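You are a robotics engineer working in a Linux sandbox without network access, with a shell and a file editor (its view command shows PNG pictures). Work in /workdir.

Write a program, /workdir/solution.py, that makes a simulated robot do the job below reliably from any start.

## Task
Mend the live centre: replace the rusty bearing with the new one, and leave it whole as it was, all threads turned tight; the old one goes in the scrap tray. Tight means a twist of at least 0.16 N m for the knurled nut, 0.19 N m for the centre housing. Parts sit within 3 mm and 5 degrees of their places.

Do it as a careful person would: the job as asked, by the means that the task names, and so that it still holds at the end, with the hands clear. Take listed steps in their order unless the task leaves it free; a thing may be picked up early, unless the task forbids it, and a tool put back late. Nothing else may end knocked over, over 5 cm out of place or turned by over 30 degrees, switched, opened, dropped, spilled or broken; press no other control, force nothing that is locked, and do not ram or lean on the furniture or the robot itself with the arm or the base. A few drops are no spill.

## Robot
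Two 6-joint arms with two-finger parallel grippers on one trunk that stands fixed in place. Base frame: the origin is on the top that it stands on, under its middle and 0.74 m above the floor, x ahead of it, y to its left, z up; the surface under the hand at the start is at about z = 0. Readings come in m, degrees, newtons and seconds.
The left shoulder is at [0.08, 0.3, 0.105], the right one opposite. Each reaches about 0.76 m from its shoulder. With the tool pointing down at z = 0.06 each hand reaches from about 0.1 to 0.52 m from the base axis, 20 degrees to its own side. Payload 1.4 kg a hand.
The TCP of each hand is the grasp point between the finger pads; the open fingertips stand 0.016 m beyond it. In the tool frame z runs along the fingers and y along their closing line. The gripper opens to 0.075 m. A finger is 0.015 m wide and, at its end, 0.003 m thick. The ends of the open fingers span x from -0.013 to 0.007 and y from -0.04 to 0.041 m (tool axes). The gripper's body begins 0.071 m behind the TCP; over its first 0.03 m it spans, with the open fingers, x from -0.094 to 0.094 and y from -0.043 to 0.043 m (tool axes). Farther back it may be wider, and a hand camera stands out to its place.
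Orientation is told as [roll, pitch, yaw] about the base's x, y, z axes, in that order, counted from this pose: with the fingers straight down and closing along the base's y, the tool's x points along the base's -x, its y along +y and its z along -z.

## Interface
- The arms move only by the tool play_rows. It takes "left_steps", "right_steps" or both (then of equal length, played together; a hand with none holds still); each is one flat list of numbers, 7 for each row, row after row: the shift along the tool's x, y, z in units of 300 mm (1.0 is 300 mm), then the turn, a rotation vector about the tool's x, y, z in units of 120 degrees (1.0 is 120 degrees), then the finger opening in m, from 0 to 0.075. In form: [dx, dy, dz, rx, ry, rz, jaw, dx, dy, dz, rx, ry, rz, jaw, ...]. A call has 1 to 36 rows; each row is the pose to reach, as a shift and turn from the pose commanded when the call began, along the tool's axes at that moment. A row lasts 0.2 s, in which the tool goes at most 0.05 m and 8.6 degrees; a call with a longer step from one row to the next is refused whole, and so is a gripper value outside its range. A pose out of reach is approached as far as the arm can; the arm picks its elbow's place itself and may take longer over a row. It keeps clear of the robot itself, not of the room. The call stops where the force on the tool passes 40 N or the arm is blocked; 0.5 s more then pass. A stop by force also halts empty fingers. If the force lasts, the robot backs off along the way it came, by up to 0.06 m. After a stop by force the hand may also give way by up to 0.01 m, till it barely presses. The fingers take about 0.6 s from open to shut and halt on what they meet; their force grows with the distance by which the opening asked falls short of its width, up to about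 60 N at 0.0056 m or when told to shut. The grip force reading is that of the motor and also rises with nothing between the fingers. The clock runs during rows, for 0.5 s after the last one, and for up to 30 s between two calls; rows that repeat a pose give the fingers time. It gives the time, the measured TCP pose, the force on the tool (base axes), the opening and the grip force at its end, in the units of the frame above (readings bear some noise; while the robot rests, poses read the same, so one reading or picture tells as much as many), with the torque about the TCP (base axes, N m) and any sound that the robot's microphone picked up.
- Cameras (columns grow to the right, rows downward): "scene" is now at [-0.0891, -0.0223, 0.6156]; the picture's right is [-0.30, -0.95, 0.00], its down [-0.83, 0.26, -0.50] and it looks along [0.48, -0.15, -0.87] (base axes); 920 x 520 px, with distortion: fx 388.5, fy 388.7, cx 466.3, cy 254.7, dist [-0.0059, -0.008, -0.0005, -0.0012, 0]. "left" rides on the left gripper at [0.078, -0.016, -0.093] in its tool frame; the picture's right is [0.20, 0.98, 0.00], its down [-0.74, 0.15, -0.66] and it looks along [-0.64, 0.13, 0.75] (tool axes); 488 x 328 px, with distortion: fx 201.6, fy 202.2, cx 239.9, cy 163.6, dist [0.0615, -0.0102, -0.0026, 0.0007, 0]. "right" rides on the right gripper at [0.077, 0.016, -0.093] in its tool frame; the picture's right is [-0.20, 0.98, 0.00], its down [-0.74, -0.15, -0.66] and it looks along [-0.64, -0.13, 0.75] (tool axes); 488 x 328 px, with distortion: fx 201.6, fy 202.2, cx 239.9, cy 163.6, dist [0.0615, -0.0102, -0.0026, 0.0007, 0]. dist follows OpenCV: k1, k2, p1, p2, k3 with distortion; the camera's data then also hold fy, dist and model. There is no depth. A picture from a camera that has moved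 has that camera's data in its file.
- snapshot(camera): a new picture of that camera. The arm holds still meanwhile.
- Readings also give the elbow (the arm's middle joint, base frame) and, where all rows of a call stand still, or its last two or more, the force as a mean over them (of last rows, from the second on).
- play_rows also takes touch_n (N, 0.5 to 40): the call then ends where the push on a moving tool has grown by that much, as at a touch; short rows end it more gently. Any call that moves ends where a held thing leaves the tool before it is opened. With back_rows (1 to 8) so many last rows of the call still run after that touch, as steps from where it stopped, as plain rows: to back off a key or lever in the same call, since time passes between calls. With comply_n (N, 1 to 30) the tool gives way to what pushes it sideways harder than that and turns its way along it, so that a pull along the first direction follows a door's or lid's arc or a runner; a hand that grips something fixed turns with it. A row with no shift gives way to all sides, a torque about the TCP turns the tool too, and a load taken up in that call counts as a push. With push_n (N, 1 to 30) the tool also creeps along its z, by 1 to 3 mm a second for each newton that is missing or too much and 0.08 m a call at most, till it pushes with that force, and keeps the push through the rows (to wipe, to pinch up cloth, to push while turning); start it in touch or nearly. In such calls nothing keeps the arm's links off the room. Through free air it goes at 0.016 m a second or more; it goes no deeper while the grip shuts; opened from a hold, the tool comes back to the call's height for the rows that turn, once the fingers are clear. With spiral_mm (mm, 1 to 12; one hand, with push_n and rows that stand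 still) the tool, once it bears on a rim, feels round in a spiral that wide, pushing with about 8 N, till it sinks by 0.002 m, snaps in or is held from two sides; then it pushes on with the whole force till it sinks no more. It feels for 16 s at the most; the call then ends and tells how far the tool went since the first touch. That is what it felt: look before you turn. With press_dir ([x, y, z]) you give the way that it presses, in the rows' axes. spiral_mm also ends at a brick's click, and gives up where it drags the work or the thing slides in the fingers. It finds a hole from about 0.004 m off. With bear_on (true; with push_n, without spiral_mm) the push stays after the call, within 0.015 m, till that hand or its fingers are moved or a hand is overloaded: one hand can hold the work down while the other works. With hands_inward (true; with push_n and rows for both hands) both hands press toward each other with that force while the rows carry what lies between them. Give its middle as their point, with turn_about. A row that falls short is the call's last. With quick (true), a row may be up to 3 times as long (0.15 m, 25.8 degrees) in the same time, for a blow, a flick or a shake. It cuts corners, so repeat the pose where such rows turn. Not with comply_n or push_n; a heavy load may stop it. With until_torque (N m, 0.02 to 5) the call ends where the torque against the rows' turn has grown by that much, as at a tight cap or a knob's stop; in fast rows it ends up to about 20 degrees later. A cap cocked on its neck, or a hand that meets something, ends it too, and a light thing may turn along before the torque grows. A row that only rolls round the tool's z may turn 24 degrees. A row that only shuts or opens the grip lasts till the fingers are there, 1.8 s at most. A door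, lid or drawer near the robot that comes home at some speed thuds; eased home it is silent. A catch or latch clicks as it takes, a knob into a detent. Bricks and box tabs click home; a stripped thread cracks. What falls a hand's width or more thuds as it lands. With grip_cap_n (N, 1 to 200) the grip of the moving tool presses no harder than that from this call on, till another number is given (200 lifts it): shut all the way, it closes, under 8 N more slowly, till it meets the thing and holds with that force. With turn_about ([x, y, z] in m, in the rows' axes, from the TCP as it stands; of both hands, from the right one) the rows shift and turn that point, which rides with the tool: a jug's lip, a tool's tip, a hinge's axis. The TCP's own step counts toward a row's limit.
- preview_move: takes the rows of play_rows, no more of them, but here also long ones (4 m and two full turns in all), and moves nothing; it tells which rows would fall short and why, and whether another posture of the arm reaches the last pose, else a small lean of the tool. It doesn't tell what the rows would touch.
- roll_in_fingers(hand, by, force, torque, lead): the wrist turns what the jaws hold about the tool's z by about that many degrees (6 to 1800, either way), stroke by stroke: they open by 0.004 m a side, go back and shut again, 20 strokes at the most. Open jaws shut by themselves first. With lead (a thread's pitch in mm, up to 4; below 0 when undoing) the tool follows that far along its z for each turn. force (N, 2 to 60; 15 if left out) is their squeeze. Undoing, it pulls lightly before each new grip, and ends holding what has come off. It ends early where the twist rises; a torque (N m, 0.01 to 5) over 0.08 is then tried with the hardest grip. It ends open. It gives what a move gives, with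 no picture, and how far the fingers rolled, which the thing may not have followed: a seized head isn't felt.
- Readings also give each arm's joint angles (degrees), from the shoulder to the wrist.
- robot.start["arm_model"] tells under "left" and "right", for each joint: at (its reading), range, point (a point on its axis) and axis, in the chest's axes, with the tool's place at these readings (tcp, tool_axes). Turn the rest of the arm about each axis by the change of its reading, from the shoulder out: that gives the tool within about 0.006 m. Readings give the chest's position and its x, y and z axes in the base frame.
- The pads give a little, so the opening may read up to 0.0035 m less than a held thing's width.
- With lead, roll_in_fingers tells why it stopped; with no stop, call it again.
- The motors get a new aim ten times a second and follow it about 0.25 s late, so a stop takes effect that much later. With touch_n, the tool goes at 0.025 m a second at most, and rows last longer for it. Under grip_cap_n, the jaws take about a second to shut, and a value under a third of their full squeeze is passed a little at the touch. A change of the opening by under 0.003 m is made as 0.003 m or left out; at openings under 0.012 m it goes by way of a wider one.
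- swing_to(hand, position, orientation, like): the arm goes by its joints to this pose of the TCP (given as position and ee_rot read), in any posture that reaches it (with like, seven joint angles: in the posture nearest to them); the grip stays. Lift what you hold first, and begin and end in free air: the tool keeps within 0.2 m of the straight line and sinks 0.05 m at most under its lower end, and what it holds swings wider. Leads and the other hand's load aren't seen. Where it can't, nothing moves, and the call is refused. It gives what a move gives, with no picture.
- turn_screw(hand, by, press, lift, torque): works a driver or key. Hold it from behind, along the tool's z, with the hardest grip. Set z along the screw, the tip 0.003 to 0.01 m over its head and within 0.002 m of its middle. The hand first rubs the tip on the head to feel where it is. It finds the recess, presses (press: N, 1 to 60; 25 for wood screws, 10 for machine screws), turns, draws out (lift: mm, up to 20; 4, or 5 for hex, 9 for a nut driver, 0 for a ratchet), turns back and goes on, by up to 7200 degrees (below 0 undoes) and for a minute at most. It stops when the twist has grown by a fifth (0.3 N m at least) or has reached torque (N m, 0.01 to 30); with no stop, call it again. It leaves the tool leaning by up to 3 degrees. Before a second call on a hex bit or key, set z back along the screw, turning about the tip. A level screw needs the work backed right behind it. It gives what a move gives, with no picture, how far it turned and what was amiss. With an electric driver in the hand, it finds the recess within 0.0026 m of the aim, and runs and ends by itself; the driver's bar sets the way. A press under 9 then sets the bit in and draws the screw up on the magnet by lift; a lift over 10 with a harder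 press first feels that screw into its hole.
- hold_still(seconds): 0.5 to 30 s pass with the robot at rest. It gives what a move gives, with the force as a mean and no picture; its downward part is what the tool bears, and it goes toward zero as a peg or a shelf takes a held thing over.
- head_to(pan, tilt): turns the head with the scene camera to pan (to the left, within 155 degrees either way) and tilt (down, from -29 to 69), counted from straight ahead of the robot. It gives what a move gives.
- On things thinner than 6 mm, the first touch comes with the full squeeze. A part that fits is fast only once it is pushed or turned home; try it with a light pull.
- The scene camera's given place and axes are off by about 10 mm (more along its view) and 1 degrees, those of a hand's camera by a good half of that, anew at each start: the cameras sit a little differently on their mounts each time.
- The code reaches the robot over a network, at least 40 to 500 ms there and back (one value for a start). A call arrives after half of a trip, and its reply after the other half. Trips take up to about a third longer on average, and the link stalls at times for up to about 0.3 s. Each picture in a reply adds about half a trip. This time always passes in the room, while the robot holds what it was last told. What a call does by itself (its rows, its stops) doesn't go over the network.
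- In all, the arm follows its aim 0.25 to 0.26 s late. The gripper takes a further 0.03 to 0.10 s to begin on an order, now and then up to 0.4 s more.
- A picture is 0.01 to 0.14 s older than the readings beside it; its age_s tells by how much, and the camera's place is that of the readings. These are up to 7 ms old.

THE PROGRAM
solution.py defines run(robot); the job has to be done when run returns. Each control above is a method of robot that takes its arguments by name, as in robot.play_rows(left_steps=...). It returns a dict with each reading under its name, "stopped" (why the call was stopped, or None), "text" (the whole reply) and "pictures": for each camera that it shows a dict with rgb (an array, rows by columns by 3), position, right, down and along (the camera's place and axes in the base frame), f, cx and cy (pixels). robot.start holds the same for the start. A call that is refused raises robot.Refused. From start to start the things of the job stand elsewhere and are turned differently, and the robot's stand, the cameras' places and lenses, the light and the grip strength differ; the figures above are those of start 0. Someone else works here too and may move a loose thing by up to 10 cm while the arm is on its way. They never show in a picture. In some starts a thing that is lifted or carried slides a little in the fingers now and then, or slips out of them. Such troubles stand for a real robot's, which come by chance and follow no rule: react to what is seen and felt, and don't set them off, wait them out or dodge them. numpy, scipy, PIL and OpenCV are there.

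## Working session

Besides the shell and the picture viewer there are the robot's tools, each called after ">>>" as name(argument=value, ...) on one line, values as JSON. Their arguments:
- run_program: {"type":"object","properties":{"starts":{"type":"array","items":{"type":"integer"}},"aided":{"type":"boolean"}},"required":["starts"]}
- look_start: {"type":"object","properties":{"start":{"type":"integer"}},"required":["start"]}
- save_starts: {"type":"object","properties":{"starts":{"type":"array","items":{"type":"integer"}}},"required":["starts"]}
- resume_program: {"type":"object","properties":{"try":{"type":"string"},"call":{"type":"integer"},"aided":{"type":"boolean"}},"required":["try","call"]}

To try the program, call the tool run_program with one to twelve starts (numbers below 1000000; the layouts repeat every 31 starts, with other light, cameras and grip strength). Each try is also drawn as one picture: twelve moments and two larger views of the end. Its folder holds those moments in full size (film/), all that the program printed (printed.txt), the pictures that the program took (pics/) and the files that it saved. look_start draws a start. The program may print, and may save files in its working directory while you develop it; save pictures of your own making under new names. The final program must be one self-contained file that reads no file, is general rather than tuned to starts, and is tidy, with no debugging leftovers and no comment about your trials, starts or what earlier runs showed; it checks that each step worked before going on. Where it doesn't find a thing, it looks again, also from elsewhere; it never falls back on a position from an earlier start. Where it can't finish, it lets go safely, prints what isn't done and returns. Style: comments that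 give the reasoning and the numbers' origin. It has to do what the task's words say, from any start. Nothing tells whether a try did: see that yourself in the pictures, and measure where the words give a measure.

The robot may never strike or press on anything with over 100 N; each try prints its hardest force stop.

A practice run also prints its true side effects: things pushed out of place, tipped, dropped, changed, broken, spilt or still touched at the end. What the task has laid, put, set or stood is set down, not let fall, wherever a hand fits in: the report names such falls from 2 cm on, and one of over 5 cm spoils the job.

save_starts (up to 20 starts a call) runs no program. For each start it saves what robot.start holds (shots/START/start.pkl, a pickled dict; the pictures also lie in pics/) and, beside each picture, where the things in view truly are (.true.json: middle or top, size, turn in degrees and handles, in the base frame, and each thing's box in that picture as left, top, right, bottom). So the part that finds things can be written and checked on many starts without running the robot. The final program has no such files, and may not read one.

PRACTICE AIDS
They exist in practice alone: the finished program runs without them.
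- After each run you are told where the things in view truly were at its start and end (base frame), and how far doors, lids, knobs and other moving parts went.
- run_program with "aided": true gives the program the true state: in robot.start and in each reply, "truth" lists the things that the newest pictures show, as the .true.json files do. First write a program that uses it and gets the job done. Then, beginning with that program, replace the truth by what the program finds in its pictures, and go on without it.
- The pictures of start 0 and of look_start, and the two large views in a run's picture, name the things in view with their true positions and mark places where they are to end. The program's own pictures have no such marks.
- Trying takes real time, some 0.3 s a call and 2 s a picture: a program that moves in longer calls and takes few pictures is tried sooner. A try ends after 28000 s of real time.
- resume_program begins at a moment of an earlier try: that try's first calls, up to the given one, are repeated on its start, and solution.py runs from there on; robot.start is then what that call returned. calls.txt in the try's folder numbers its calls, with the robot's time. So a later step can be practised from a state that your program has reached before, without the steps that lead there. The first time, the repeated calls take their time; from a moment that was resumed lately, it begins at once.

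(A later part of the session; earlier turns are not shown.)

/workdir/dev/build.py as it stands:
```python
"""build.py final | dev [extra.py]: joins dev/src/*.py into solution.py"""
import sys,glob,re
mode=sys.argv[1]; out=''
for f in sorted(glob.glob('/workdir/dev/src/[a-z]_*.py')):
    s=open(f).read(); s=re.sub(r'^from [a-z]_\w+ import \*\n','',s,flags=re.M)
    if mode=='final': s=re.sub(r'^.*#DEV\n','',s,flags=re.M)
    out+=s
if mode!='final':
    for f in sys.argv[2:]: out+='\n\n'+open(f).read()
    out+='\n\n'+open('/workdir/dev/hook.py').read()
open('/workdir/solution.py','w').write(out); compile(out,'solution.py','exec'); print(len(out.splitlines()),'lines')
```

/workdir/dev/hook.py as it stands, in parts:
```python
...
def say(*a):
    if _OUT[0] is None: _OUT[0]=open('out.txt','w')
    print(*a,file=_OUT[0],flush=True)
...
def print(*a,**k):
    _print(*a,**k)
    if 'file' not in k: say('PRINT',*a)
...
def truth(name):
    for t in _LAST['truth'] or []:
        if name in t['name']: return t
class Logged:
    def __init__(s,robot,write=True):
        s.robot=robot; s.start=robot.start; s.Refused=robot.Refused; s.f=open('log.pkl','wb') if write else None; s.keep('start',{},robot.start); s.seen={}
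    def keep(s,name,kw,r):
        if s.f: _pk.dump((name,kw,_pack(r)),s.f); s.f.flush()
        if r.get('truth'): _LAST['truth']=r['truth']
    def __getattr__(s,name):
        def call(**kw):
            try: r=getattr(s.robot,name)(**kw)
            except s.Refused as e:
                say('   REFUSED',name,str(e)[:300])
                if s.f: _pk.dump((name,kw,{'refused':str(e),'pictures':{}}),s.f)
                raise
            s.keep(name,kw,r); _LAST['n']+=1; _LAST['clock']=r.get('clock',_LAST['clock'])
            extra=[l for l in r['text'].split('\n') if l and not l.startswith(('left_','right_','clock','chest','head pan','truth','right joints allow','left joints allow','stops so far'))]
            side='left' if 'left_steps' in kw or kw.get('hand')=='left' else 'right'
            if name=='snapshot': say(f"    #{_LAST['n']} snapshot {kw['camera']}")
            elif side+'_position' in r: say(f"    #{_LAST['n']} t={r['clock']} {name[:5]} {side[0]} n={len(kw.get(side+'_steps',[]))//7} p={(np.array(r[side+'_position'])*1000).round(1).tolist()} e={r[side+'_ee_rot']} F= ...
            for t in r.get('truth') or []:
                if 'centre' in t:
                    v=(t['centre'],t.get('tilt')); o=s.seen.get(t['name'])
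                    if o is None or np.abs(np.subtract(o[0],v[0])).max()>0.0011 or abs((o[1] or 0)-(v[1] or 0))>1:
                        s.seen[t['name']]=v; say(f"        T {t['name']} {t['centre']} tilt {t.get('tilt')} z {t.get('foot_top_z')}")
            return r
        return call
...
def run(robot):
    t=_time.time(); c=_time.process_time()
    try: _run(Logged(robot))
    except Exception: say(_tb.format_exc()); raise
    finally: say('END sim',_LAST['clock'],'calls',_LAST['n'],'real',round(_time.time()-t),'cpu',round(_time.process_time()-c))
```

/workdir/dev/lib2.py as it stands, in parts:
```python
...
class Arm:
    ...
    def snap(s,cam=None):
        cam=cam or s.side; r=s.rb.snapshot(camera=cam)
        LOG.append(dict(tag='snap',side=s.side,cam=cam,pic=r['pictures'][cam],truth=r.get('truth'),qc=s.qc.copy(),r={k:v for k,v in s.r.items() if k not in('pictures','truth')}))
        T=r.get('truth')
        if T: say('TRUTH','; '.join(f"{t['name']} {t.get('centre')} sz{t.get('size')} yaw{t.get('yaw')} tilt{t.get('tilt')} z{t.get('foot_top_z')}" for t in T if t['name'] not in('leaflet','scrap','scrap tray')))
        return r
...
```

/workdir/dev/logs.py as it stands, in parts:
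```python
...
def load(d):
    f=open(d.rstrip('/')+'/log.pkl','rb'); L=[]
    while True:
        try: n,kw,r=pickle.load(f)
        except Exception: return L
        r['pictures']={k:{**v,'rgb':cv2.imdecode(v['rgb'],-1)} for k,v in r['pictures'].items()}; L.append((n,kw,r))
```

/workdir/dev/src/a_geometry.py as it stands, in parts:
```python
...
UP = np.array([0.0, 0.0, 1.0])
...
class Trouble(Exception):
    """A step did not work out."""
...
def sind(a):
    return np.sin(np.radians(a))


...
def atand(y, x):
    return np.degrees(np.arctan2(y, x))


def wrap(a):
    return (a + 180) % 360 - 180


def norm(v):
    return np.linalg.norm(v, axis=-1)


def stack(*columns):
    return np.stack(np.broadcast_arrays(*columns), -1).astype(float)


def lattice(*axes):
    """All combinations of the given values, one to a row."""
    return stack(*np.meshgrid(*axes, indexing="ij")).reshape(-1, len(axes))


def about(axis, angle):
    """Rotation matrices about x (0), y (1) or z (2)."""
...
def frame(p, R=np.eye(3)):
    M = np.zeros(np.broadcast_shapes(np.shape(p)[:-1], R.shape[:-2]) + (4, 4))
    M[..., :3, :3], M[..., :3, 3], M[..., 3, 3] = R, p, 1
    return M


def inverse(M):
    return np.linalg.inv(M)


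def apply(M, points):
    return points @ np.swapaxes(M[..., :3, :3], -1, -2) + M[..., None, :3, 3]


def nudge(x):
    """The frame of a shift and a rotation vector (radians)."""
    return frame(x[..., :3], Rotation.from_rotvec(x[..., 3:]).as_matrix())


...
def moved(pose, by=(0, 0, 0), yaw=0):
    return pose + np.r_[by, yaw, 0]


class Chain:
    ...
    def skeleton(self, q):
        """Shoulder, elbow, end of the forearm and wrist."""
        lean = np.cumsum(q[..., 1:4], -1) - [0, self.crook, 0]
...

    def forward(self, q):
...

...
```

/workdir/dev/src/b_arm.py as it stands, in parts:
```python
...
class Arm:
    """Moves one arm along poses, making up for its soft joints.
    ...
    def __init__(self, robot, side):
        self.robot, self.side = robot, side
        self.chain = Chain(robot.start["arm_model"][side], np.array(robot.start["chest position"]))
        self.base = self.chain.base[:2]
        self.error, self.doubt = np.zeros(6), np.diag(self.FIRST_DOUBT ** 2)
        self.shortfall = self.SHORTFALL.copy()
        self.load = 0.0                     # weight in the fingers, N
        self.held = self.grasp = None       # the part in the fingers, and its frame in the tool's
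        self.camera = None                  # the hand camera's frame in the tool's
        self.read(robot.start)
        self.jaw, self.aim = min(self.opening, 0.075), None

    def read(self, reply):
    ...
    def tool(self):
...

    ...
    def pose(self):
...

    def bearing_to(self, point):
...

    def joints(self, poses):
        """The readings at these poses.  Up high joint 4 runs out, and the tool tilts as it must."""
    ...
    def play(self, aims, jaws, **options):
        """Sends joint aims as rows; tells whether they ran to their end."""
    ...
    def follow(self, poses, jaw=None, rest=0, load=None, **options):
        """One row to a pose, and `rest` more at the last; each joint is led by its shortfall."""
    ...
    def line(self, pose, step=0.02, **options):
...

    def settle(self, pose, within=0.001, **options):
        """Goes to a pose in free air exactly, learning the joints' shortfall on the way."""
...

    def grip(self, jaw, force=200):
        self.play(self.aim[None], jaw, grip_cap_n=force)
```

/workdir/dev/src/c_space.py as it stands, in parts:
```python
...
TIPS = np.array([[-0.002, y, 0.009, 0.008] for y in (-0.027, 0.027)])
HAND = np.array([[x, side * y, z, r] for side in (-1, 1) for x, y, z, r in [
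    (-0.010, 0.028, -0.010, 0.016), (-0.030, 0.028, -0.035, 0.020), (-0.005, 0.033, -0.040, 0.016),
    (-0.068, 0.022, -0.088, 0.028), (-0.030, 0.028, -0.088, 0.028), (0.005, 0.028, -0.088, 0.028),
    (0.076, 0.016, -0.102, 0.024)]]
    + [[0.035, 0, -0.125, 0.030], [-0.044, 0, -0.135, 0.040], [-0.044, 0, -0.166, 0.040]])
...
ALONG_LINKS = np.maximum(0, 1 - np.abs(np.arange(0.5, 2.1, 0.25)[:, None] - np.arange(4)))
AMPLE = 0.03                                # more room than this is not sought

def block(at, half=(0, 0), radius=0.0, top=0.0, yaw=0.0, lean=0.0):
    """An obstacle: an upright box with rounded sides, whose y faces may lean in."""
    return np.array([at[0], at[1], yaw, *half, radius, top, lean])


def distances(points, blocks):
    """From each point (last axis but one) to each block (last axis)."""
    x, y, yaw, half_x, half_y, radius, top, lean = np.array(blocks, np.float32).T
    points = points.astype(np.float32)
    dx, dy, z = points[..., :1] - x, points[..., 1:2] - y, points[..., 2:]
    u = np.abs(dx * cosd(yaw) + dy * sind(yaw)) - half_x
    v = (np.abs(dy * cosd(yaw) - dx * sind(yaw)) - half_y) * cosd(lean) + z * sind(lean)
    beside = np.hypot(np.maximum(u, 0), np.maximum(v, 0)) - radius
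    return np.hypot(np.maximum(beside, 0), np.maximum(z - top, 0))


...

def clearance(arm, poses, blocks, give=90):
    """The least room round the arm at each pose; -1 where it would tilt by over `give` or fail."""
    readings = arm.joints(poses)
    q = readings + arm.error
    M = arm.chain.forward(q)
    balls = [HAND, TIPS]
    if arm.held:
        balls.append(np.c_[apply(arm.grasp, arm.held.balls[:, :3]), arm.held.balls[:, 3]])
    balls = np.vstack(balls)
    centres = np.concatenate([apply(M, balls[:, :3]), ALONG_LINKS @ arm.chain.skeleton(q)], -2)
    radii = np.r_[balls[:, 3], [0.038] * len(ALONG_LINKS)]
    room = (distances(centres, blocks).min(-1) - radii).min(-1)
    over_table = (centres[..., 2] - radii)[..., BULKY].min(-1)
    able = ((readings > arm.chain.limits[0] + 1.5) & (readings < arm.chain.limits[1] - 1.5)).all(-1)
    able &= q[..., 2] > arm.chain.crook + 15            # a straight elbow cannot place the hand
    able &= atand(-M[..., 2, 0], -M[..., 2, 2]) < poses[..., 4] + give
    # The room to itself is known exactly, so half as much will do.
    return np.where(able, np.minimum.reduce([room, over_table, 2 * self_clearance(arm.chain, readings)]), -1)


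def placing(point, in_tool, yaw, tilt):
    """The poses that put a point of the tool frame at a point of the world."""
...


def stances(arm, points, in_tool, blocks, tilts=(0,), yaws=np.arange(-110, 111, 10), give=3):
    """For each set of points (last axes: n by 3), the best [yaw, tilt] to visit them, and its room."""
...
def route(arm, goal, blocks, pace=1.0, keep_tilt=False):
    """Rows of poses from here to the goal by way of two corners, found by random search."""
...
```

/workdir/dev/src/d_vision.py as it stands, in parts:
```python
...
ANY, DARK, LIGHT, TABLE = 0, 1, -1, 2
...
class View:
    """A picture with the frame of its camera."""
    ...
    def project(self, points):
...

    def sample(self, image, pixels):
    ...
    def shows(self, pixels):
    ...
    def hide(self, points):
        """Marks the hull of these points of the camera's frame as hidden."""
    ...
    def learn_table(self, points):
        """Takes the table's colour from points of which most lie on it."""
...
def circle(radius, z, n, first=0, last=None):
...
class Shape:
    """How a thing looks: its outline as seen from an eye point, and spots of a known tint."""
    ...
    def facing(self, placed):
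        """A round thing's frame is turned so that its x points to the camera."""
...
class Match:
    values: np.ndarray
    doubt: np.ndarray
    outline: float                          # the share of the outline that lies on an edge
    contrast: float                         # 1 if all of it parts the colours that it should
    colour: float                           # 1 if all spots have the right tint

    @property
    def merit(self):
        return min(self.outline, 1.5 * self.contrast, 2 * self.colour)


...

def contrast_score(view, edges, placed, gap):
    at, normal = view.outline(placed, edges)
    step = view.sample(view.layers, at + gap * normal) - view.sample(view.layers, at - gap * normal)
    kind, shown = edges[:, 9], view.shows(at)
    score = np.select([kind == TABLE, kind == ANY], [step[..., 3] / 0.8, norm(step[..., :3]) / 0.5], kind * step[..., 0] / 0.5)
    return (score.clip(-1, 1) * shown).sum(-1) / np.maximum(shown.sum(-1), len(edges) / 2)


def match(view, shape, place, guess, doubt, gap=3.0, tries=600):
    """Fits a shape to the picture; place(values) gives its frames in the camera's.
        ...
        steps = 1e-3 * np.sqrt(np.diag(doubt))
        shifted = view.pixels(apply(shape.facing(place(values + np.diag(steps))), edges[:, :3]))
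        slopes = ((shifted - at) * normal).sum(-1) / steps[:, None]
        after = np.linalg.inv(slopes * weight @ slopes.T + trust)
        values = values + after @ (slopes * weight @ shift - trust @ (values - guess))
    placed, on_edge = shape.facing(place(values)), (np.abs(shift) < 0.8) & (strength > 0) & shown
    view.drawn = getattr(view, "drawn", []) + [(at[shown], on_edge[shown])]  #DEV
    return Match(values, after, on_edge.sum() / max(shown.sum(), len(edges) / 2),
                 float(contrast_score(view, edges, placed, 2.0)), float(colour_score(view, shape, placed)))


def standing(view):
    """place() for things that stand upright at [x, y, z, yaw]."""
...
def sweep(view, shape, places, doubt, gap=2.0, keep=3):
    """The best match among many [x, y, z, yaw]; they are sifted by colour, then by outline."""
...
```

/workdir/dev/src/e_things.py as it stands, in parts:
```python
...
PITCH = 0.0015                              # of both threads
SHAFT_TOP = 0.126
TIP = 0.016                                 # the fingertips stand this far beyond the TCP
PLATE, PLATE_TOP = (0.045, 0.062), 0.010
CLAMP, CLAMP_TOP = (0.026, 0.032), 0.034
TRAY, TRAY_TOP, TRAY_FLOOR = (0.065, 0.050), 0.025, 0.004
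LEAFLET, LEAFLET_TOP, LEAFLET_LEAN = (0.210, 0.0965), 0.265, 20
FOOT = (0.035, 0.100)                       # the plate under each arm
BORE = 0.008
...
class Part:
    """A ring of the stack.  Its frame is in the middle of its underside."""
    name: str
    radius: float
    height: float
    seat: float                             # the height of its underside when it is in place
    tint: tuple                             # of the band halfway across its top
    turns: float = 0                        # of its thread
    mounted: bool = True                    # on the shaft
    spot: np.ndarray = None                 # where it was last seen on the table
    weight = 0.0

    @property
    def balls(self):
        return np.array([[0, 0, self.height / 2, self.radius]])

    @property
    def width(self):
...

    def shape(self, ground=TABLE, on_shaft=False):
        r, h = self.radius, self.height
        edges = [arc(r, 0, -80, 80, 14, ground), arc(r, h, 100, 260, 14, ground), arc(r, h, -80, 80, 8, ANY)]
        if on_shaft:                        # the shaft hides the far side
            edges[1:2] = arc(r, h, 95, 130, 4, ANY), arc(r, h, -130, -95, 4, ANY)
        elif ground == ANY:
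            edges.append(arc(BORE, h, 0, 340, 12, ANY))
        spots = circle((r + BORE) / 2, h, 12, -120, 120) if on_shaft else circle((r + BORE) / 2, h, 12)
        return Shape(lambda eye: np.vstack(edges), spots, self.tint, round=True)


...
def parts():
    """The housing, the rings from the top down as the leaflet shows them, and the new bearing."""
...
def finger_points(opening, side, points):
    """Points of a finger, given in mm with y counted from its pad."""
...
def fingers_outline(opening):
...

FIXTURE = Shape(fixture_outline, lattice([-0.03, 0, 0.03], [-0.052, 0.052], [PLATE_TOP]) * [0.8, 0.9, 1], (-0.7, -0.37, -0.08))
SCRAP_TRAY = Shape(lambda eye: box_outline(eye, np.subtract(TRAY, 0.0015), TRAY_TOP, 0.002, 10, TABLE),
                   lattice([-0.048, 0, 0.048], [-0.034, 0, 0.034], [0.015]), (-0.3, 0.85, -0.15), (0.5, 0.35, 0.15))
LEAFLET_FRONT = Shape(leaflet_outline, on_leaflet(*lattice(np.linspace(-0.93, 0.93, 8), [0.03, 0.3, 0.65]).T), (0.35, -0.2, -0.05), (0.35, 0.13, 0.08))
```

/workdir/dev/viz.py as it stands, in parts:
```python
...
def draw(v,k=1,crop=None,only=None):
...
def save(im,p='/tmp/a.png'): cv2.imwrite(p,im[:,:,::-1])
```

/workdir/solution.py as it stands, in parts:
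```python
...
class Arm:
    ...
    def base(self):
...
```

```bash
cd /workdir/dev/src
python3 - <<'E'
s=open('c_space.py').read()
s=s.replace('''def block(at, half=(0, 0), radius=0.0, top=0.0, yaw=0.0, lean=0.0):
    """An obstacle: an upright box with rounded sides, whose y faces may lean in."""
    return np.array([at[0], at[1], yaw, *half, radius, top, lean])''','''def block(at, half=(0, 0), radius=0.0, top=0.0, yaw=0.0, lean=0.0, bottom=-1.0):
    """An obstacle: an upright box with rounded sides, whose y faces may lean in."""
    return np.array([at[0], at[1], yaw, *half, radius, bottom, top, lean])''')
s=s.replace("radius, top, lean = np.array","radius, bottom, top, lean = np.array").replace("np.maximum(z - top, 0))","np.maximum(np.maximum(z - top, bottom - z), 0))")
i=s.index('def clearance'); j=s.index("    room = (distances(centres")
s=s[:i]+'''def body(arm, readings):
    """The centres and radii of the balls that cover the arm and what it holds."""
    q, balls = readings + arm.error, np.vstack([HAND, TIPS])
    if arm.held:
        balls = np.vstack([balls, np.c_[apply(arm.grasp, arm.held.balls[:, :3]), arm.held.balls[:, 3]]])
    centres = np.concatenate([apply(arm.chain.forward(q), balls[:, :3]), ALONG_LINKS @ arm.chain.skeleton(q)], -2)
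    return centres, np.r_[balls[:, 3], [0.038] * len(ALONG_LINKS)]


def clearance(arm, poses, blocks, give=90):
    """The least room round the arm at each pose; -1 if out of reach or tilted by `give` to reach."""
    readings = arm.joints(poses)
    (centres, radii), M = body(arm, readings), arm.chain.forward(readings + arm.error)
'''+s[j:]
s=s.replace("able &= q[..., 2] > arm.chain.crook + 15            #","able &= readings[..., 2] + arm.error[2] > arm.chain.crook + 15      #")
open('c_space.py','w').write(s)
s=open('d_vision.py').read()
s=s.replace("contrast_score(view, edges, placed, 2.0)","contrast_score(view, edges, placed, gap)")
open('d_vision.py','w').write(s)
s=open('b_arm.py').read()
s=s.replace("""        self.camera = None                  # the hand camera's frame in the tool's
""","""        self.camera = self.told_camera = None   # the camera's frame in the tool's: true, and as told
""")
s=s.replace('''    def grip(self, jaw, force=200):
        self.play(self.aim[None], jaw, grip_cap_n=force)
''','''    def touch_down(self, pose, beyond=0.014):
        """Lowers to a pose and on until something bears the hand; gives the height over the pose."""
        for depth in np.arange(0.005, beyond, 0.004):
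            self.line(moved(pose, -depth * UP), step=0.008, rest=1)
            over = self.pose[2] - pose[2]
            if over + depth > 0.003:        # in free air the hand ends within 2 mm of its aim
                break
        say(f"  touch: over {over*1000:.1f} depth {depth*1000:.0f} side {(self.pose-pose)[:2]*1000}")  #DEV
        return over

    def grip(self, jaw, **options):
        """Stops pushing, then moves the fingers."""
        self.follow([self.pose] * 2, jaw=[self.jaw, jaw], **options)

    def has(self, part):
        return self.jaw == 0 and abs(self.opening + 0.0006 - part.width) < 0.0022   # the pads give 0.6 mm
''')
open('b_arm.py','w').write(s)
E
cat > f_bench.py <<'E'
from e_things import *


# ---------------------------------------------------------------- the bench: where things are

TIPS_POINT = np.array([-0.001, 0, TIP])     # between the fingertips, in the tool frame
TCP = np.zeros(3)
TILTS = (0, -10, 10, -20, 20, -30, 30)
SURE = 0.5                                  # the least merit of a match that is believed


class Bench:
    """Knows what stands where, looks for things, and takes the arms past them."""

    def __init__(self, robot):
        self.robot = robot
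        self.arms = [Arm(robot, side) for side in ("left", "right")]
        self.parts = parts()
        self.housing, self.nut, *self.rings, self.rusty, self.new = self.parts
        self.fixture = self.tray = self.leaflet = None      # [x, y, z, yaw]
        self.arm = self.helper = self.free = None
        self.stowed = set()

    # -- obstacles and ways

    def blocks(self, arm, without=()):
        other = next(a for a in self.arms if a is not arm)
        found = [block((0, 0), radius=0.052, top=0.05), block((0, 0), radius=0.036, top=0.8),      # the mast
                 block(other.base - [0.06, 0], (0.06, 0), 0.055, 0.7),                             # the folded arm
                 block(other.base + [0.1, 0], (0.12, 0), 0.09, 0.7, bottom=0.35),
                 block(self.fixture, PLATE, 0, PLATE_TOP, self.fixture[3]),
                 block(self.fixture, CLAMP, 0, CLAMP_TOP, self.fixture[3]),
                 block(self.leaflet, LEAFLET, 0, LEAFLET_TOP, self.leaflet[3], LEAFLET_LEAN), self.wall()]
        found += [block(a.base, FOOT, 0, 0.003) for a in self.arms]
        if self.tray is not None and "tray" not in without:
            found.append(block(self.tray, TRAY, 0, TRAY_TOP, self.tray[3]))
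        if "shaft" not in without:
            found += [block(self.fixture, radius=0.022, top=0.052), block(self.fixture, radius=BORE, top=SHAFT_TOP)]
        for part in self.parts:
            at = self.place_of(part)
            if at is not None and part not in without and not (part.mounted and "shaft" in without):
                found += part.blocks(at)
        return found

    def wall(self):
        """The plate lies square to the wall, and the wall is behind the leaflet."""
        out = about(2, self.fixture[3])[:2, 0]
        out = out * np.sign(out @ (self.leaflet[:2] - self.fixture[:2]))
        corners = self.leaflet[:2] + lattice(*np.outer(LEAFLET, [-1, 1])) @ about(2, self.leaflet[3])[:2, :2].T
        return block(out * ((corners @ out).max() + 0.5), (0.5, 2), 0, 2, self.fixture[3])

    def place_of(self, part):
        if any(arm.held is part for arm in self.arms):
            return None
        return self.on_axis(part.seat + part.turned * PITCH) if part.mounted else part.spot

    def on_axis(self, z):
        return np.r_[self.fixture[:2], z]

    def stance(self, arm, points, in_tool, without=(), **options):
        yaw, tilt, room = stances(arm, np.array(points), in_tool, self.blocks(arm, without), **options)
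        say(f"  stance yaw_rel {wrap(yaw-arm.bearing_to(np.array(points[0]))):.0f} tilt {tilt:.0f} room {room*1000:.0f}")  #DEV
        if room < 0:
            raise Trouble("the hand has no room there")
        return yaw, tilt

    def go(self, arm, pose, **options):
        if arm not in self.stowed or all(a in self.stowed for a in self.arms):
            self.stowed.discard(arm)
        else:
            self.stow(*(a for a in self.arms if a is not arm))
            self.stowed.discard(arm)
        heavy = arm.held is self.housing    # it would swing in the fingers if it were tipped or hurried
        arm.follow(route(arm, pose, self.blocks(arm), 0.6 if heavy else 1.0, heavy), **options)
        self.check_hold(arm)
        if norm(arm.pose[:3] - pose[:3]) > 0.015:
            raise Trouble("the arm was stopped on its way")

    def check_hold(self, arm):
        if arm.held and not arm.has(arm.held):
            raise Trouble(f"the {arm.held.name} slipped out")

    def stow(self, *arms):
        """Folds arms up and back, over their own feet and out of the head camera's view."""
        for arm in (a for a in arms if a not in self.stowed):
            here = arm.pose
            # Never turned outward: there it would hide the table, or meet a wall.
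            inward = -np.sign(arm.base[1])
            bearing = inward * np.clip(inward * arm.bearing_to(here), 0, 15)
            folded = np.r_[arm.base + 0.22 * about(2, bearing)[:2, 0], 0.41, bearing, 65]
            if self.leaflet is None:        # with the table unknown, the way out is straight up
                raised = np.r_[here[:2], 0.3, here[3], 0]
                leaning = raised + [0, 0, 0, 0, 180 - arm.joints(raised)[1:4].sum()]
                arm.follow(np.r_[np.linspace(here, raised, 6)[1:], np.linspace(leaning, folded, 5)[1:]], rest=1)
            else:
                self.go(arm, folded, rest=1)
            self.stowed.add(arm)

    # -- pictures

    def survey(self, pan=0):
        """A head picture of the whole table; the robot's own feet show how the camera truly sits."""
        self.stow(*self.arms)
        self.robot.head_to(pan=pan, tilt=62)
        view = View(self.robot.snapshot(camera="scene")["pictures"]["scene"])
        view.learn_table(lattice(np.arange(0.05, 0.25, 0.01), np.arange(-0.3, 0.3, 0.01), [0]))
        told = view.frame
        feet = match(view, Shape(feet_outline), lambda x: inverse(told @ nudge(x)), np.zeros(6),
                     [0.008, 0.008, 0.014, 0.014, 0.014, 0.014], gap=4, tries=2500)
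        say("  feet", feet)  #DEV
        if feet.merit > SURE:
            view.frame = told @ nudge(feet.values)
        keep_view(view, "survey")  #DEV
        return view

    def look(self, arm):
        picture = self.robot.snapshot(camera=arm.side)["pictures"][arm.side]
        view = View(picture)
        # The joints may have crept since the last reply; the picture tells where they stood.
        arm.q = arm.chain.joints(view.frame @ inverse(arm.told_camera))
        view.frame, to_camera = arm.tool @ arm.camera, inverse(arm.camera)
        for side in (-1, 1):
            for hull in FINGER_HULLS:
                view.hide(apply(to_camera, finger_points(arm.opening, side, hull)))
        near = self.free[norm(self.free[:, :2] - view.frame[:2, 3]).argsort()[:300]]
        view.learn_table(near)
        keep_view(view, arm.side)  #DEV
        return view

    def find_camera(self, arm, picture, opening):
        """The fingers' outline shows how the hand camera truly sits on the gripper."""
        view, edges = View(picture), fingers_outline(opening)
        told = arm.told_camera = inverse(arm.chain.forward(arm.q)) @ view.frame
        fingers = match(view, Shape(lambda eye: edges), lambda x: inverse(told @ nudge(x)), np.zeros(6),
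                        [0.004, 0.004, 0.008, 0.006, 0.006, 0.006], gap=4, tries=3000)
        say("  fingers", arm.side, fingers)  #DEV
        arm.camera = told @ nudge(fingers.values)
        return fingers.outline > 0.7

    def sight_fixture(self, arm):
        """Looks, and corrects the arm's joint offsets by where the fixture shows."""
        view = self.look(arm)
        clear = view.open.copy()
        if arm.held:
            view.hide(apply(inverse(arm.camera) @ arm.grasp, np.r_[circle(arm.held.radius, 0, 12), circle(arm.held.radius, arm.held.height, 12)]))
        fixture = frame(self.fixture[:3], about(2, self.fixture[3]))
        for widen in (1, 5):
            seen = match(view, FIXTURE, lambda e: inverse(arm.chain.forward(arm.q + e) @ arm.camera) @ fixture, arm.error,
                         arm.doubt + np.diag((widen * arm.DRIFT) ** 2), gap=4, tries=3000 if widen > 1 or arm.doubt.max() > 1 else 400)
            if seen.merit > SURE and seen.outline > 0.7:
                before = arm.pose  #DEV
                arm.error, arm.doubt = seen.values, seen.doubt
                say("  fixture", seen, "shift", (arm.pose - before) * [1e3, 1e3, 1e3, 1, 1])  #DEV
                view.frame, view.open = arm.tool @ arm.camera, clear
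                return view
            say("  fixture NOT SEEN", seen)  #DEV
        raise Trouble("the fixture does not show in the hand camera")

    def sight_held(self, arm, view):
        """Measures how the held part sits: it may have slid along the pads or swung between them."""
        seen = match(view, arm.held.shape(ANY), lambda x: inverse(arm.camera) @ arm.grasp @ nudge(x), np.zeros(6),
                     [0.003, 0.0005, 0.003, 0.01, 0.07, 0.001], tries=1200)
        say("  held", arm.held.name, seen, tint_of(view, arm.held.shape(ANY), inverse(arm.camera) @ arm.grasp @ nudge(seen.values)))  #DEV
        if seen.merit > SURE:
            arm.grasp = arm.grasp @ nudge(seen.values)
        say("  grasp", arm.grasp[:3, 3] * 1000, "level at", round(level_tilt(arm), 1))  #DEV
        check_held(arm)  #DEV
        return seen.merit > SURE

    def sight_mounted(self, part, view, z):
        """The height of a part on the shaft, or None if it does not show about there."""
        seen = match(view, part.shape(ANY, on_shaft=True), standing(view), [*self.on_axis(z), 0], [0.0007, 0.0007, 0.003, 1])
        say("  mounted", part.name, seen, tint_of(view, part.shape(ANY, on_shaft=True), standing(view)(seen.values)))  #DEV
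        return seen.values[2] if seen.merit > SURE else None

    # -- finding things

    def map_table(self):
        for arm in self.arms:
            self.find_camera(arm, self.robot.start["pictures"][arm.side], arm.opening)
        grid = lattice(np.arange(-0.15, 0.55, 0.008), np.arange(-0.7, 0.7, 0.008), [0], np.arange(0, 180, 15))
        for pan in (0, 20, -20):
            view = self.survey(pan)
            fixture = sweep(view, FIXTURE, grid, [0.004, 0.004, 0.001, 5], gap=2.5)
            leaflet = sweep(view, LEAFLET_FRONT, lattice(np.arange(0.15, 0.65, 0.012), np.arange(-0.5, 0.5, 0.025), [0],
                                                         np.arange(-170, 11, 4)), [0.012, 0.02, 0.001, 3], gap=3.5)
            say("  fixture", fixture, "\n  leaflet", leaflet)  #DEV
            if min(fixture.merit, leaflet.merit) > SURE:
                break
        else:
            raise Trouble("the live centre or its leaflet is not to be seen")
        self.fixture, self.leaflet = fixture.values * [1, 1, 0, 1], leaflet.values
        self.arm, self.helper = sorted(self.arms, key=lambda arm: norm(arm.base - self.fixture[:2]))
        # Parts are put only where 45 mm round about is bare table.
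        spots = lattice(np.arange(-0.15, 0.5, 0.015), np.arange(-0.75, 0.75, 0.015), [0])
        around = np.vstack([circle(r, 0, 12) for r in (0.01, 0.028, 0.045)])
        self.free = spots[view.sample(view.layers[..., 3], view.project(spots[:, None] + around)).min(1) > 0.55]
        self.spy_tray(view)
        self.spy(self.new, view)

    def spy_tray(self, view):
        places = lattice(np.arange(-0.1, 0.65, 0.012), np.arange(-0.75, 0.75, 0.012), [0], np.arange(0, 180, 15))
        seen = sweep(view, SCRAP_TRAY, places, [0.008, 0.008, 0.004, 7], gap=4)
        say("  tray", seen)  #DEV
        if seen.colour > 0.55 and seen.outline > 0.4:
            self.tray = seen.values
            return True
        return False

    def spy(self, part, view):
        """Searches all that a picture shows of the table, but for the places of the other parts."""
        places = lattice(np.arange(-0.2, 0.6, 0.004), np.arange(-0.8, 0.8, 0.004), [0], [0])
        places = places[view.shows(view.project(places[:, :3] + part.height / 2 * UP))]
        for other in self.parts:
            if other is not part and other.spot is not None:
                places = places[norm(places[:, :2] - other.spot[:2]) > 0.02]
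        far = view.frame[2, 3] > 0.5
        seen = sweep(view, part.shape(), places, [0.003, 0.003, 0.001 if far else 0.004, 1], gap=1.5 if far else 2.5)
        say("  spy", part.name, seen, tint_of(view, part.shape(), standing(view)(seen.values)))  #DEV
        if seen.merit > SURE:
            part.spot = seen.values[:3]
        return seen.merit > SURE

    def search(self, spy, name, near):
        """Looks with the hand from here, with the head, and with the hand from all over the table."""
        print(f"Looking for the {name}.")
        for arm in self.arms:
            if arm not in self.stowed and spy(self.look(arm)):
                return
        if spy(self.survey()):
            return
        posts = lattice(np.arange(-0.08, 0.4, 0.14), np.arange(-0.63, 0.7, 0.14), [0.16])
        posts = posts[norm(posts[:, None] - self.free)[:, :].min(1) < 0.175]
        for post in posts[norm(posts[:, :2] - near[:2]).argsort()][:10]:
            try:
                self.go(self.arm, placing(post, TCP, *self.stance(self.arm, [post], TCP, give=20)), rest=1)
            except Trouble:
                continue
            if spy(self.look(self.arm)):
                return
        raise Trouble(f"the {name} is not to be found")

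    # -- choosing places

    def free_spots(self, arm, apart):
        spots = self.free[np.abs(norm(self.free[:, :2] - arm.base) - 0.28) < 0.12]
        return spots[distances(spots + 0.001 * UP, self.blocks(arm)).min(1) > apart]

    def ring_spots(self, arm, spots, count=1):
        """The handiest of these spots: near the fixture, with room to put a ring and take it again."""
        spots = spots[norm(spots - self.fixture[:3]).argsort()][:150]
        room = stances(arm, spots[:, None] + np.outer([0.002, 0.04], UP), TIPS_POINT, self.blocks(arm), yaws=np.arange(-60, 61, 30))[:, 2]
        cost = norm(spots - self.fixture[:3]) + 8 * np.maximum(AMPLE - room, 0)
        chosen = []
        for k in cost.argsort():
            if len(chosen) < count and room[k] > 0.005 and all(norm(spots[k] - c) > 0.06 for c in chosen):
                chosen.append(spots[k])
        if not chosen:
            raise Trouble("there is no free place on the table")
        return chosen

    def housing_spot(self, arm, tilt):
        """The housing topples at a touch, so it goes where the arm will keep farthest from it."""
        held, arm.held = arm.held, None
        ends = self.ring_spots(arm, self.free_spots(arm, 0.045), 7) + [p[:3] for p in (self.tray, self.new.spot) if p is not None]
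        ways = np.linspace(self.on_axis(0.16), np.array(ends) + 0.02 * UP, 6)
        poses = stack(*np.moveaxis(ways, -1, 0), arm.bearing_to(ways), 0).reshape(-1, 5)
        swing = stack(*self.on_axis(0.13), arm.bearing_to(self.fixture) + np.linspace(-120, 120, 12), 0)
        centres, radii = body(arm, arm.joints(np.r_[poses, swing]))
        arm.held = held
        spots = self.free_spots(arm, 0.07)
        spare = np.array([(distances(centres, self.housing.blocks(spot)).min(-1) - radii).min(-1) for spot in spots]).clip(max=0.07)
        room = stances(arm, spots[:, None] + np.outer([0, 0.06], UP), arm.grasp[:3, 3], self.blocks(arm), tilts=(tilt,), yaws=np.arange(-40, 41, 20))[:, 2]
        score = 3 * room.clip(max=0.02) + spare.min(1) + 2 * spare.mean(1) - 0.04 * norm(spots - self.fixture[:3])
        if not len(spots) or room[score.argmax()] < 0:
            raise Trouble("there is no free place for the housing")
        say("  housing spot", spots[score.argmax()], room[score.argmax()], spare[score.argmax()].min())  #DEV
        return spots[score.argmax()]


def level_tilt(arm):
    """The tilt of the tool at which the held part is level."""
    return float(atand(-arm.grasp[0, 2], -arm.grasp[2, 2]))
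E
cat > g_job.py <<'E'
from f_bench import *


# ---------------------------------------------------------------- the job

RING_GRIP, HARD_GRIP = 20, 200              # N; 200 lifts the cap
HOUSING_TILT = 35                           # only tilted so far can the hand lift it over the nut
SHANK_HOLD = 0.119                          # the TCP over the housing's rim, when carrying it
# The pads' friction is about 0.38, so a grip of F slips at a twist of 0.76 F r.  The twist reads
# up to 0.1 N m too high from the wrist's friction; a reading of TIGHT is thus 0.25 N m or more.
SLIP_TWIST, AT_SEAT, TIGHT = 0.40, 0.26, 0.35


class Job(Bench):

    def mend(self):
        self.map_table()
        self.calibrate()
        for part in (self.housing, self.nut, *self.rings):
            self.carry(part, self.park)
        self.carry(self.rusty, self.scrap)
        for part in (self.new, *self.rings[::-1], self.nut, self.housing):
            self.carry(part, self.mount)
        self.stow(*self.arms)

    def calibrate(self):
        """The first look at the fixture is from beside it, as the hand may still be 2 cm off."""
        arm, foot, ahead = self.arm, self.on_axis(PLATE_TOP), np.array([-0.065, 0, 0.175])
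        for yaws in (np.arange(-90, 91, 10), np.arange(30, 111, 10), np.arange(-110, -29, 10)):
            try:
                self.go(arm, placing(foot, ahead, *self.stance(arm, [foot], ahead, tilts=(10, 15), yaws=yaws, give=6)), rest=1)
                return self.sight_fixture(arm)
            except Trouble as trouble:
                print(f"Looking again: {trouble}.")
        raise Trouble("the hand camera does not find the fixture")

    def carry(self, part, put):
        """Takes a part from wherever it is and puts it; after any mishap it starts from what it finds."""
        for _ in range(8):
            say(f"=== {part.name}: {put.__name__}")  #DEV
            try:
                if put == self.mount and part.mounted:
                    return self.tighten(part) if part.turns else None
                if self.arm.held is not part:
                    self.take_off(part) if part.mounted else self.take_up(part)
                put(self.arm, part)
                if put != self.mount:
                    return
            except Trouble as trouble:
                print(f"{part.name.capitalize()}: {trouble}; trying again.")
                self.recover()
        raise Trouble(f"the {part.name} would not go where it belongs")

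    def recover(self):
        """Draws the hands up and out of the work, and notes where a lost part may be."""
        for arm in (a for a in self.arms if a not in self.stowed):
            here, lost = arm.pose, arm.held if arm.held and not arm.has(arm.held) else None
            over_shaft = norm(here[:2] - self.fixture[:2]) < 0.03
            if lost:
                arm.held, lost.spot = None, here[:3] * [1, 1, 0]
            if not arm.held and arm.jaw < 0.045:
                arm.grip(0.055, load=0)
            clear = 0.265 if arm.held is self.housing else 0.235 if self.housing.mounted or lost is self.housing else 0.16
            arm.line(np.r_[here[:2], max(here[2], clear if over_shaft else 0.06), here[3:]], rest=1)
            if lost and over_shaft:
                self.go(arm, self.over_shaft(lost), rest=1)
                z = self.sight_mounted(lost, self.sight_fixture(arm), lost.seat + lost.turns * PITCH)
                if z is not None:
                    lost.mounted, lost.turned, lost.spot = True, lost.turns, None

    # -- on the table

    def take_up(self, part):
        if part is self.housing:
            return self.take_up_housing()
        for _ in range(4):
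            if part.spot is None:
                self.search(lambda view: self.spy(part, view), part.name, self.fixture)
            arm, (yaw, tilt) = self.taker(part)
            self.go(arm, placing(part.spot + 0.03 * UP, TIPS_POINT, yaw, tilt), jaw=part.width + 0.018, rest=1)
            if self.sight_loose(arm, part):
                break
        else:
            raise Trouble("it is not where it seemed to be")
        # The fingertips go down onto the table, so that they take the ring by its whole height.
        low = placing(part.spot, TIPS_POINT, yaw, tilt)
        arm.settle(moved(low, 0.008 * UP), within=0.002)
        if arm.touch_down(low) > 0.007:
            raise Trouble("a finger came down on something")
        self.take(arm, part, np.r_[part.spot[:2], apply(arm.tool, TIPS_POINT[None])[0, 2] - 0.0005])
        arm.line(moved(arm.pose, 0.03 * UP))
        self.check_hold(arm)
        if arm is self.helper:              # beyond the working arm's reach: put it where both get at it
            self.park(arm, part)
            self.take_up(part)

    def taker(self, part):
        points = part.spot + np.outer([0.002, 0.03], UP)
        try:
            return self.arm, self.stance(self.arm, points, TIPS_POINT, [part], tilts=TILTS)
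        except Trouble:
            return self.helper, self.stance(self.helper, points, TIPS_POINT, [part], tilts=TILTS)

    def sight_loose(self, arm, part):
        """Finds a part under the hand; tells whether it is near enough to take from here."""
        view, expected = self.look(arm), part.spot
        doubt = 0.005 if arm is self.arm else 0.012
        seen = match(view, part.shape(), standing(view), [*expected, 0], [doubt + 0.002, doubt + 0.002, doubt, 1], gap=3, tries=1000)
        say("  loose", part.name, seen, "off", (seen.values[:3] - expected) * 1000, tint_of(view, part.shape(), standing(view)(seen.values)))  #DEV
        if seen.merit > SURE:
            part.spot = seen.values[:3]
            return norm(part.spot - expected) < 0.012
        self.search(lambda view: self.spy(part, view), part.name, expected)
        return False

    def take_up_housing(self):
        arm, part = self.arm, self.housing
        for _ in range(4):
            yaw, tilt = self.stance(arm, part.spot + np.outer([SHANK_HOLD, SHANK_HOLD + 0.06], UP), TCP, [part], tilts=(HOUSING_TILT,))
            self.go(arm, placing(part.spot + (part.height + 0.035) * UP, TCP, yaw, 15), jaw=0.06, rest=1)
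            if self.sight_loose(arm, part):
                break
        else:
            raise Trouble("it is not where it seemed to be")
        for _ in range(2):
            arm.settle(placing(part.spot + SHANK_HOLD * UP, TCP, yaw, tilt), within=0.0015)
            if not self.sight_loose(arm, part):
                raise Trouble("it is not between the fingers")
            if norm(arm.pose[:2] - part.spot[:2]) < 0.0025:
                break
        self.take(arm, part, part.spot)
        arm.line(moved(arm.pose, 0.04 * UP), step=0.012, load=part.weight, rest=1)
        self.check_hold(arm)

    def take(self, arm, part, at):
        """Shuts the fingers on a part that stands at that place."""
        arm.grip(0.0, grip_cap_n=HARD_GRIP if part is self.housing else RING_GRIP)
        if not arm.has(part):
            raise Trouble(f"the fingers shut to {arm.opening * 1000:.0f} mm, which is not its width")
        arm.grasp = inverse(arm.tool) @ frame(at, about(2, arm.pose[3]))
        arm.grasp[1, 3] = 0                 # the fingers centre it
        arm.held, part.spot, part.mounted = part, None, False

    def park(self, arm, part):
        for _ in range(4):
            if part is self.housing:
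                spot, tilts = self.housing_spot(arm, level_tilt(arm)), (level_tilt(arm),)
            else:
                spots = self.free_spots(arm, 0.045)
                spots = spots[np.abs(norm(spots[:, :2] - self.arm.base) - 0.28) < 0.12]
                spot, tilts = self.ring_spots(arm, spots)[0], (level_tilt(arm), *TILTS)
            yaw, tilt = self.stance(arm, spot + np.outer([0.002, 0.05], UP), arm.grasp[:3, 3], tilts=tilts)
            self.go(arm, placing(spot + 0.03 * UP, arm.grasp[:3, 3], yaw, tilt), rest=1)
            view = self.look(arm)
            self.sight_held(arm, view)
            if part is self.housing:
                tilt = level_tilt(arm)
                break
            pixels = view.project(spot + np.r_[circle(0.008, 0, 8), circle(0.018, 0, 16)])
            say("  bare", view.sample(view.layers[..., 3], pixels).mean())  #DEV
            if view.sample(view.layers[..., 3], pixels).mean() > 0.5:
                break
            self.free = self.free[norm(self.free - spot) > 0.05]        # something has been put there
        self.set_down(arm, part, spot, yaw, tilt)

    def scrap(self, arm, part):
        for _ in range(4):
            if self.tray is None:
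                self.search(self.spy_tray, "scrap tray", self.fixture)
            floor = self.tray[:3] + TRAY_FLOOR * UP
            yaw, tilt = self.stance(arm, floor + np.outer([0.005, 0.11], UP), arm.grasp[:3, 3], ["tray"], tilts=(level_tilt(arm), *TILTS))
            self.go(arm, placing(floor + 0.11 * UP, arm.grasp[:3, 3], yaw, tilt), rest=1)
            expected, view = self.tray, self.look(arm)
            if not self.spy_tray(view):
                self.search(self.spy_tray, "scrap tray", expected)
            elif norm(self.tray[:2] - expected[:2]) < 0.02:
                return self.set_down(arm, part, self.tray[:3] + TRAY_FLOOR * UP, yaw, tilt)
        raise Trouble("the tray is not where it seemed to be")

    def set_down(self, arm, part, spot, yaw, tilt):
        askew = part.radius * abs(sind(tilt - level_tilt(arm)))
        low = placing(spot + askew * UP, arm.grasp[:3, 3], yaw, tilt)
        if arm.pose[2] - low[2] > 0.04 or part is self.housing:
            arm.line(moved(low, 0.012 * UP), rest=1)
        over = arm.touch_down(low, 0.022)
        self.check_hold(arm)
        if over > 0.012:
            raise Trouble("it came down on something")
        part.spot = (arm.tool @ arm.grasp)[:3, 3] - askew * UP
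        self.let_go(arm, part.height + 0.035 - SHANK_HOLD if part is self.housing else 0.035)

    def let_go(self, arm, rise):
        part, arm.held = arm.held, None
        arm.grip(part.width + (0.035 if part is self.housing else 0.014), load=0)
        arm.line(moved(arm.pose, rise * UP))

    # -- on the shaft

    def over_shaft(self, part):
        """The pose from which the fingers go straight down round a part on the shaft."""
        arm = self.arm
        if part is self.housing:
            heights = part.seat + SHANK_HOLD + np.array([0, 0.1])
            yaw, _ = self.stance(arm, [self.on_axis(z) for z in heights], TCP, ["shaft"], tilts=(HOUSING_TILT,))
            return np.r_[self.on_axis(0.237), yaw, 15]
        yaw, tilt = self.stance(arm, [self.on_axis(part.seat), self.on_axis(0.135)], TIPS_POINT, ["shaft"], give=5)
        return placing(self.on_axis(0.142), TIPS_POINT, yaw, tilt)

    def take_off(self, part):
        arm, above = self.arm, self.over_shaft(part)
        self.go(arm, above, jaw=0.06 if part is self.housing else 0.05)
        raise_by = 0.0
        for _ in range(6):
            if part.turned < part.turns:
                self.unscrew(part)
            at = self.on_axis(part.seat + part.turned * PITCH)
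            if part is self.housing:
                hold = placing(at + SHANK_HOLD * UP, TCP, above[3], HOUSING_TILT)
            else:                           # the tips stay just clear of the ring below, which may be wider
                hold = placing(at + (0.0025 + raise_by) * UP, TIPS_POINT, *above[3:])
            arm.line(hold, jaw=max(arm.jaw, 0.05), rest=1)
            if part is not self.housing:
                self.sight_mounted(part, self.sight_fixture(arm), at[2])
            arm.settle(hold)
            try:
                self.take(arm, part, at)
            except Trouble:                 # too wide is the ring below, too narrow the bare shaft
                raise_by += 0.002 if arm.opening > part.width else -0.002
                arm.grip(0.05)
                continue
            # A thread catches again at the least turn forward, so it is turned back as it is lifted.
            lifted = moved(hold, 0.009 * UP, yaw=15 if part.turns else 0)
            arm.line(lifted, step=0.003, load=part.weight, rest=1)
            self.check_hold(arm)
            if lifted[2] - arm.pose[2] < 0.005:
                break
            arm.held, part.mounted, part.turned = None, True, max(part.turns - 0.5, 0)
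            arm.grip(0.05, load=0)
        else:
            raise Trouble("it does not come off")
        arm.line(placing(self.on_axis(SHAFT_TOP + 0.014), arm.grasp[:3, 3], *lifted[3:]), step=0.015)
        self.check_hold(arm)

    def mount(self, arm, part):
        top = SHAFT_TOP + 0.001             # the nut stands a little over the shaft
        seat = part.seat + part.turns * PITCH
        # Where it strikes the shaft's end, the next tries go round about what the camera says.
        for aside in [np.zeros(3)] * 2 + list(circle(0.004 if part is self.housing else 0.002, 0, 5)):
            for _ in range(3):
                tilt = level_tilt(arm) if abs(level_tilt(arm)) > 2 else 0
                try:
                    yaw, tilt = self.stance(arm, [self.on_axis(seat), self.on_axis(top + 0.008)], arm.grasp[:3, 3], ["shaft"], tilts=(tilt,), give=4)
                except Trouble:             # it sits too askew in the fingers: take it afresh
                    return self.park(arm, part)
                above = placing(self.on_axis(top + 0.01), arm.grasp[:3, 3], yaw, tilt)
                if norm(arm.pose[:2] - self.fixture[:2]) > 0.03:
                    self.go(arm, moved(above, 0.004 * UP), rest=1)
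                else:
                    arm.line(above, rest=2)
                self.check_hold(arm)
                # With the housing in hand the camera looks over the fixture.
                self.sight_held(arm, self.look(arm) if part is self.housing else self.sight_fixture(arm))
                if norm((arm.tool @ arm.grasp)[:2, 3] - self.fixture[:2]) < 0.004 and abs(level_tilt(arm) - tilt) < 3:
                    break

            def at(z):
                return placing(self.on_axis(z) + aside, arm.grasp[:3, 3], yaw, tilt)

            arm.settle(at(top + 0.005), within=0.0008)
            check_held(arm)  #DEV
            # Short stages keep the push small if it jams: the arm gives about 1 mm for each newton.
            for z in np.arange(top - 0.01, seat + 0.004, -0.022):
                arm.line(at(z), step=0.008, rest=1)
                self.check_hold(arm)
                say(f"  stage {z:.3f} residual {(arm.pose-at(z))[:3]*1000}")  #DEV
                if arm.pose[2] - at(z)[2] > 0.005:
                    break
            else:
                over = arm.touch_down(at(seat), 0.012)
                self.check_hold(arm)
                if over < 0.005 and (part is not self.nut or self.start_thread(arm, at(seat + over))):
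                    break
            print(f"The {part.name} did not go on; trying again.")
            arm.line(moved(at(top + 0.01), yaw=10 if part.turns else 0), step=0.012)
            self.check_hold(arm)
        else:
            raise Trouble("it does not go on the shaft")
        part.mounted, part.turned = True, part.turns
        if part.turns:
            arm.held = None
            arm.grip(part.width + 0.016, load=0)
        else:
            self.let_go(arm, SHAFT_TOP + 0.016 + TIP - arm.pose[2])
            self.sight_mounted(part, self.sight_fixture(arm), seat)  #DEV

    def start_thread(self, arm, seated):
        """Turns the nut forward under a light push; if it has caught, a light pull does not lift it."""
        arm.line(moved(seated, -0.003 * UP, yaw=-45))
        low = arm.pose
        arm.line(moved(low, 0.007 * UP), rest=1)
        self.check_hold(arm)
        say(f"  pull: rose {(arm.pose[2]-low[2])*1000:.1f}")  #DEV
        return arm.pose[2] - low[2] < 0.004

    # -- threads

    def hold_height(self, part):
        """The TCP's height for turning: low on the housing's shank, on nearly all of the nut."""
        return part.seat + np.clip(part.turned, 0, part.turns) * PITCH + (0.114 if part is self.housing else 0.003 + TIP)

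    def swing(self, part):
        """The widest clear range of yaw for turning a part, and the tilt for it."""
        arm, yaws, best = self.arm, np.arange(-125, 126, 5), (0, 0, 0, 0)
        heights = self.hold_height(part) + PITCH * (np.array([[0], [part.turns]]) - part.turned)
        for tilt in (0, 8, 16, 24) if part is self.housing else (0,):
            poses = stack(*self.fixture[:2], heights, arm.bearing_to(self.fixture) + yaws, tilt)
            clear = (clearance(arm, poses, self.blocks(arm, ["shaft"]), give=3) > 0.008).all(0)
            for run in np.split(np.arange(len(yaws)), np.flatnonzero(np.diff(clear)) + 1):
                if clear[run[0]]:
                    best = max(best, (yaws[run[-1]] - yaws[run[0]] - 2 * tilt, yaws[run[0]], yaws[run[-1]], tilt))
        say("  swing", best)  #DEV
        if best[0] < 20:
            raise Trouble("the hand has no room to turn it")
        return best[1:]

    def stroke(self, part, first, last, tilt, grip):
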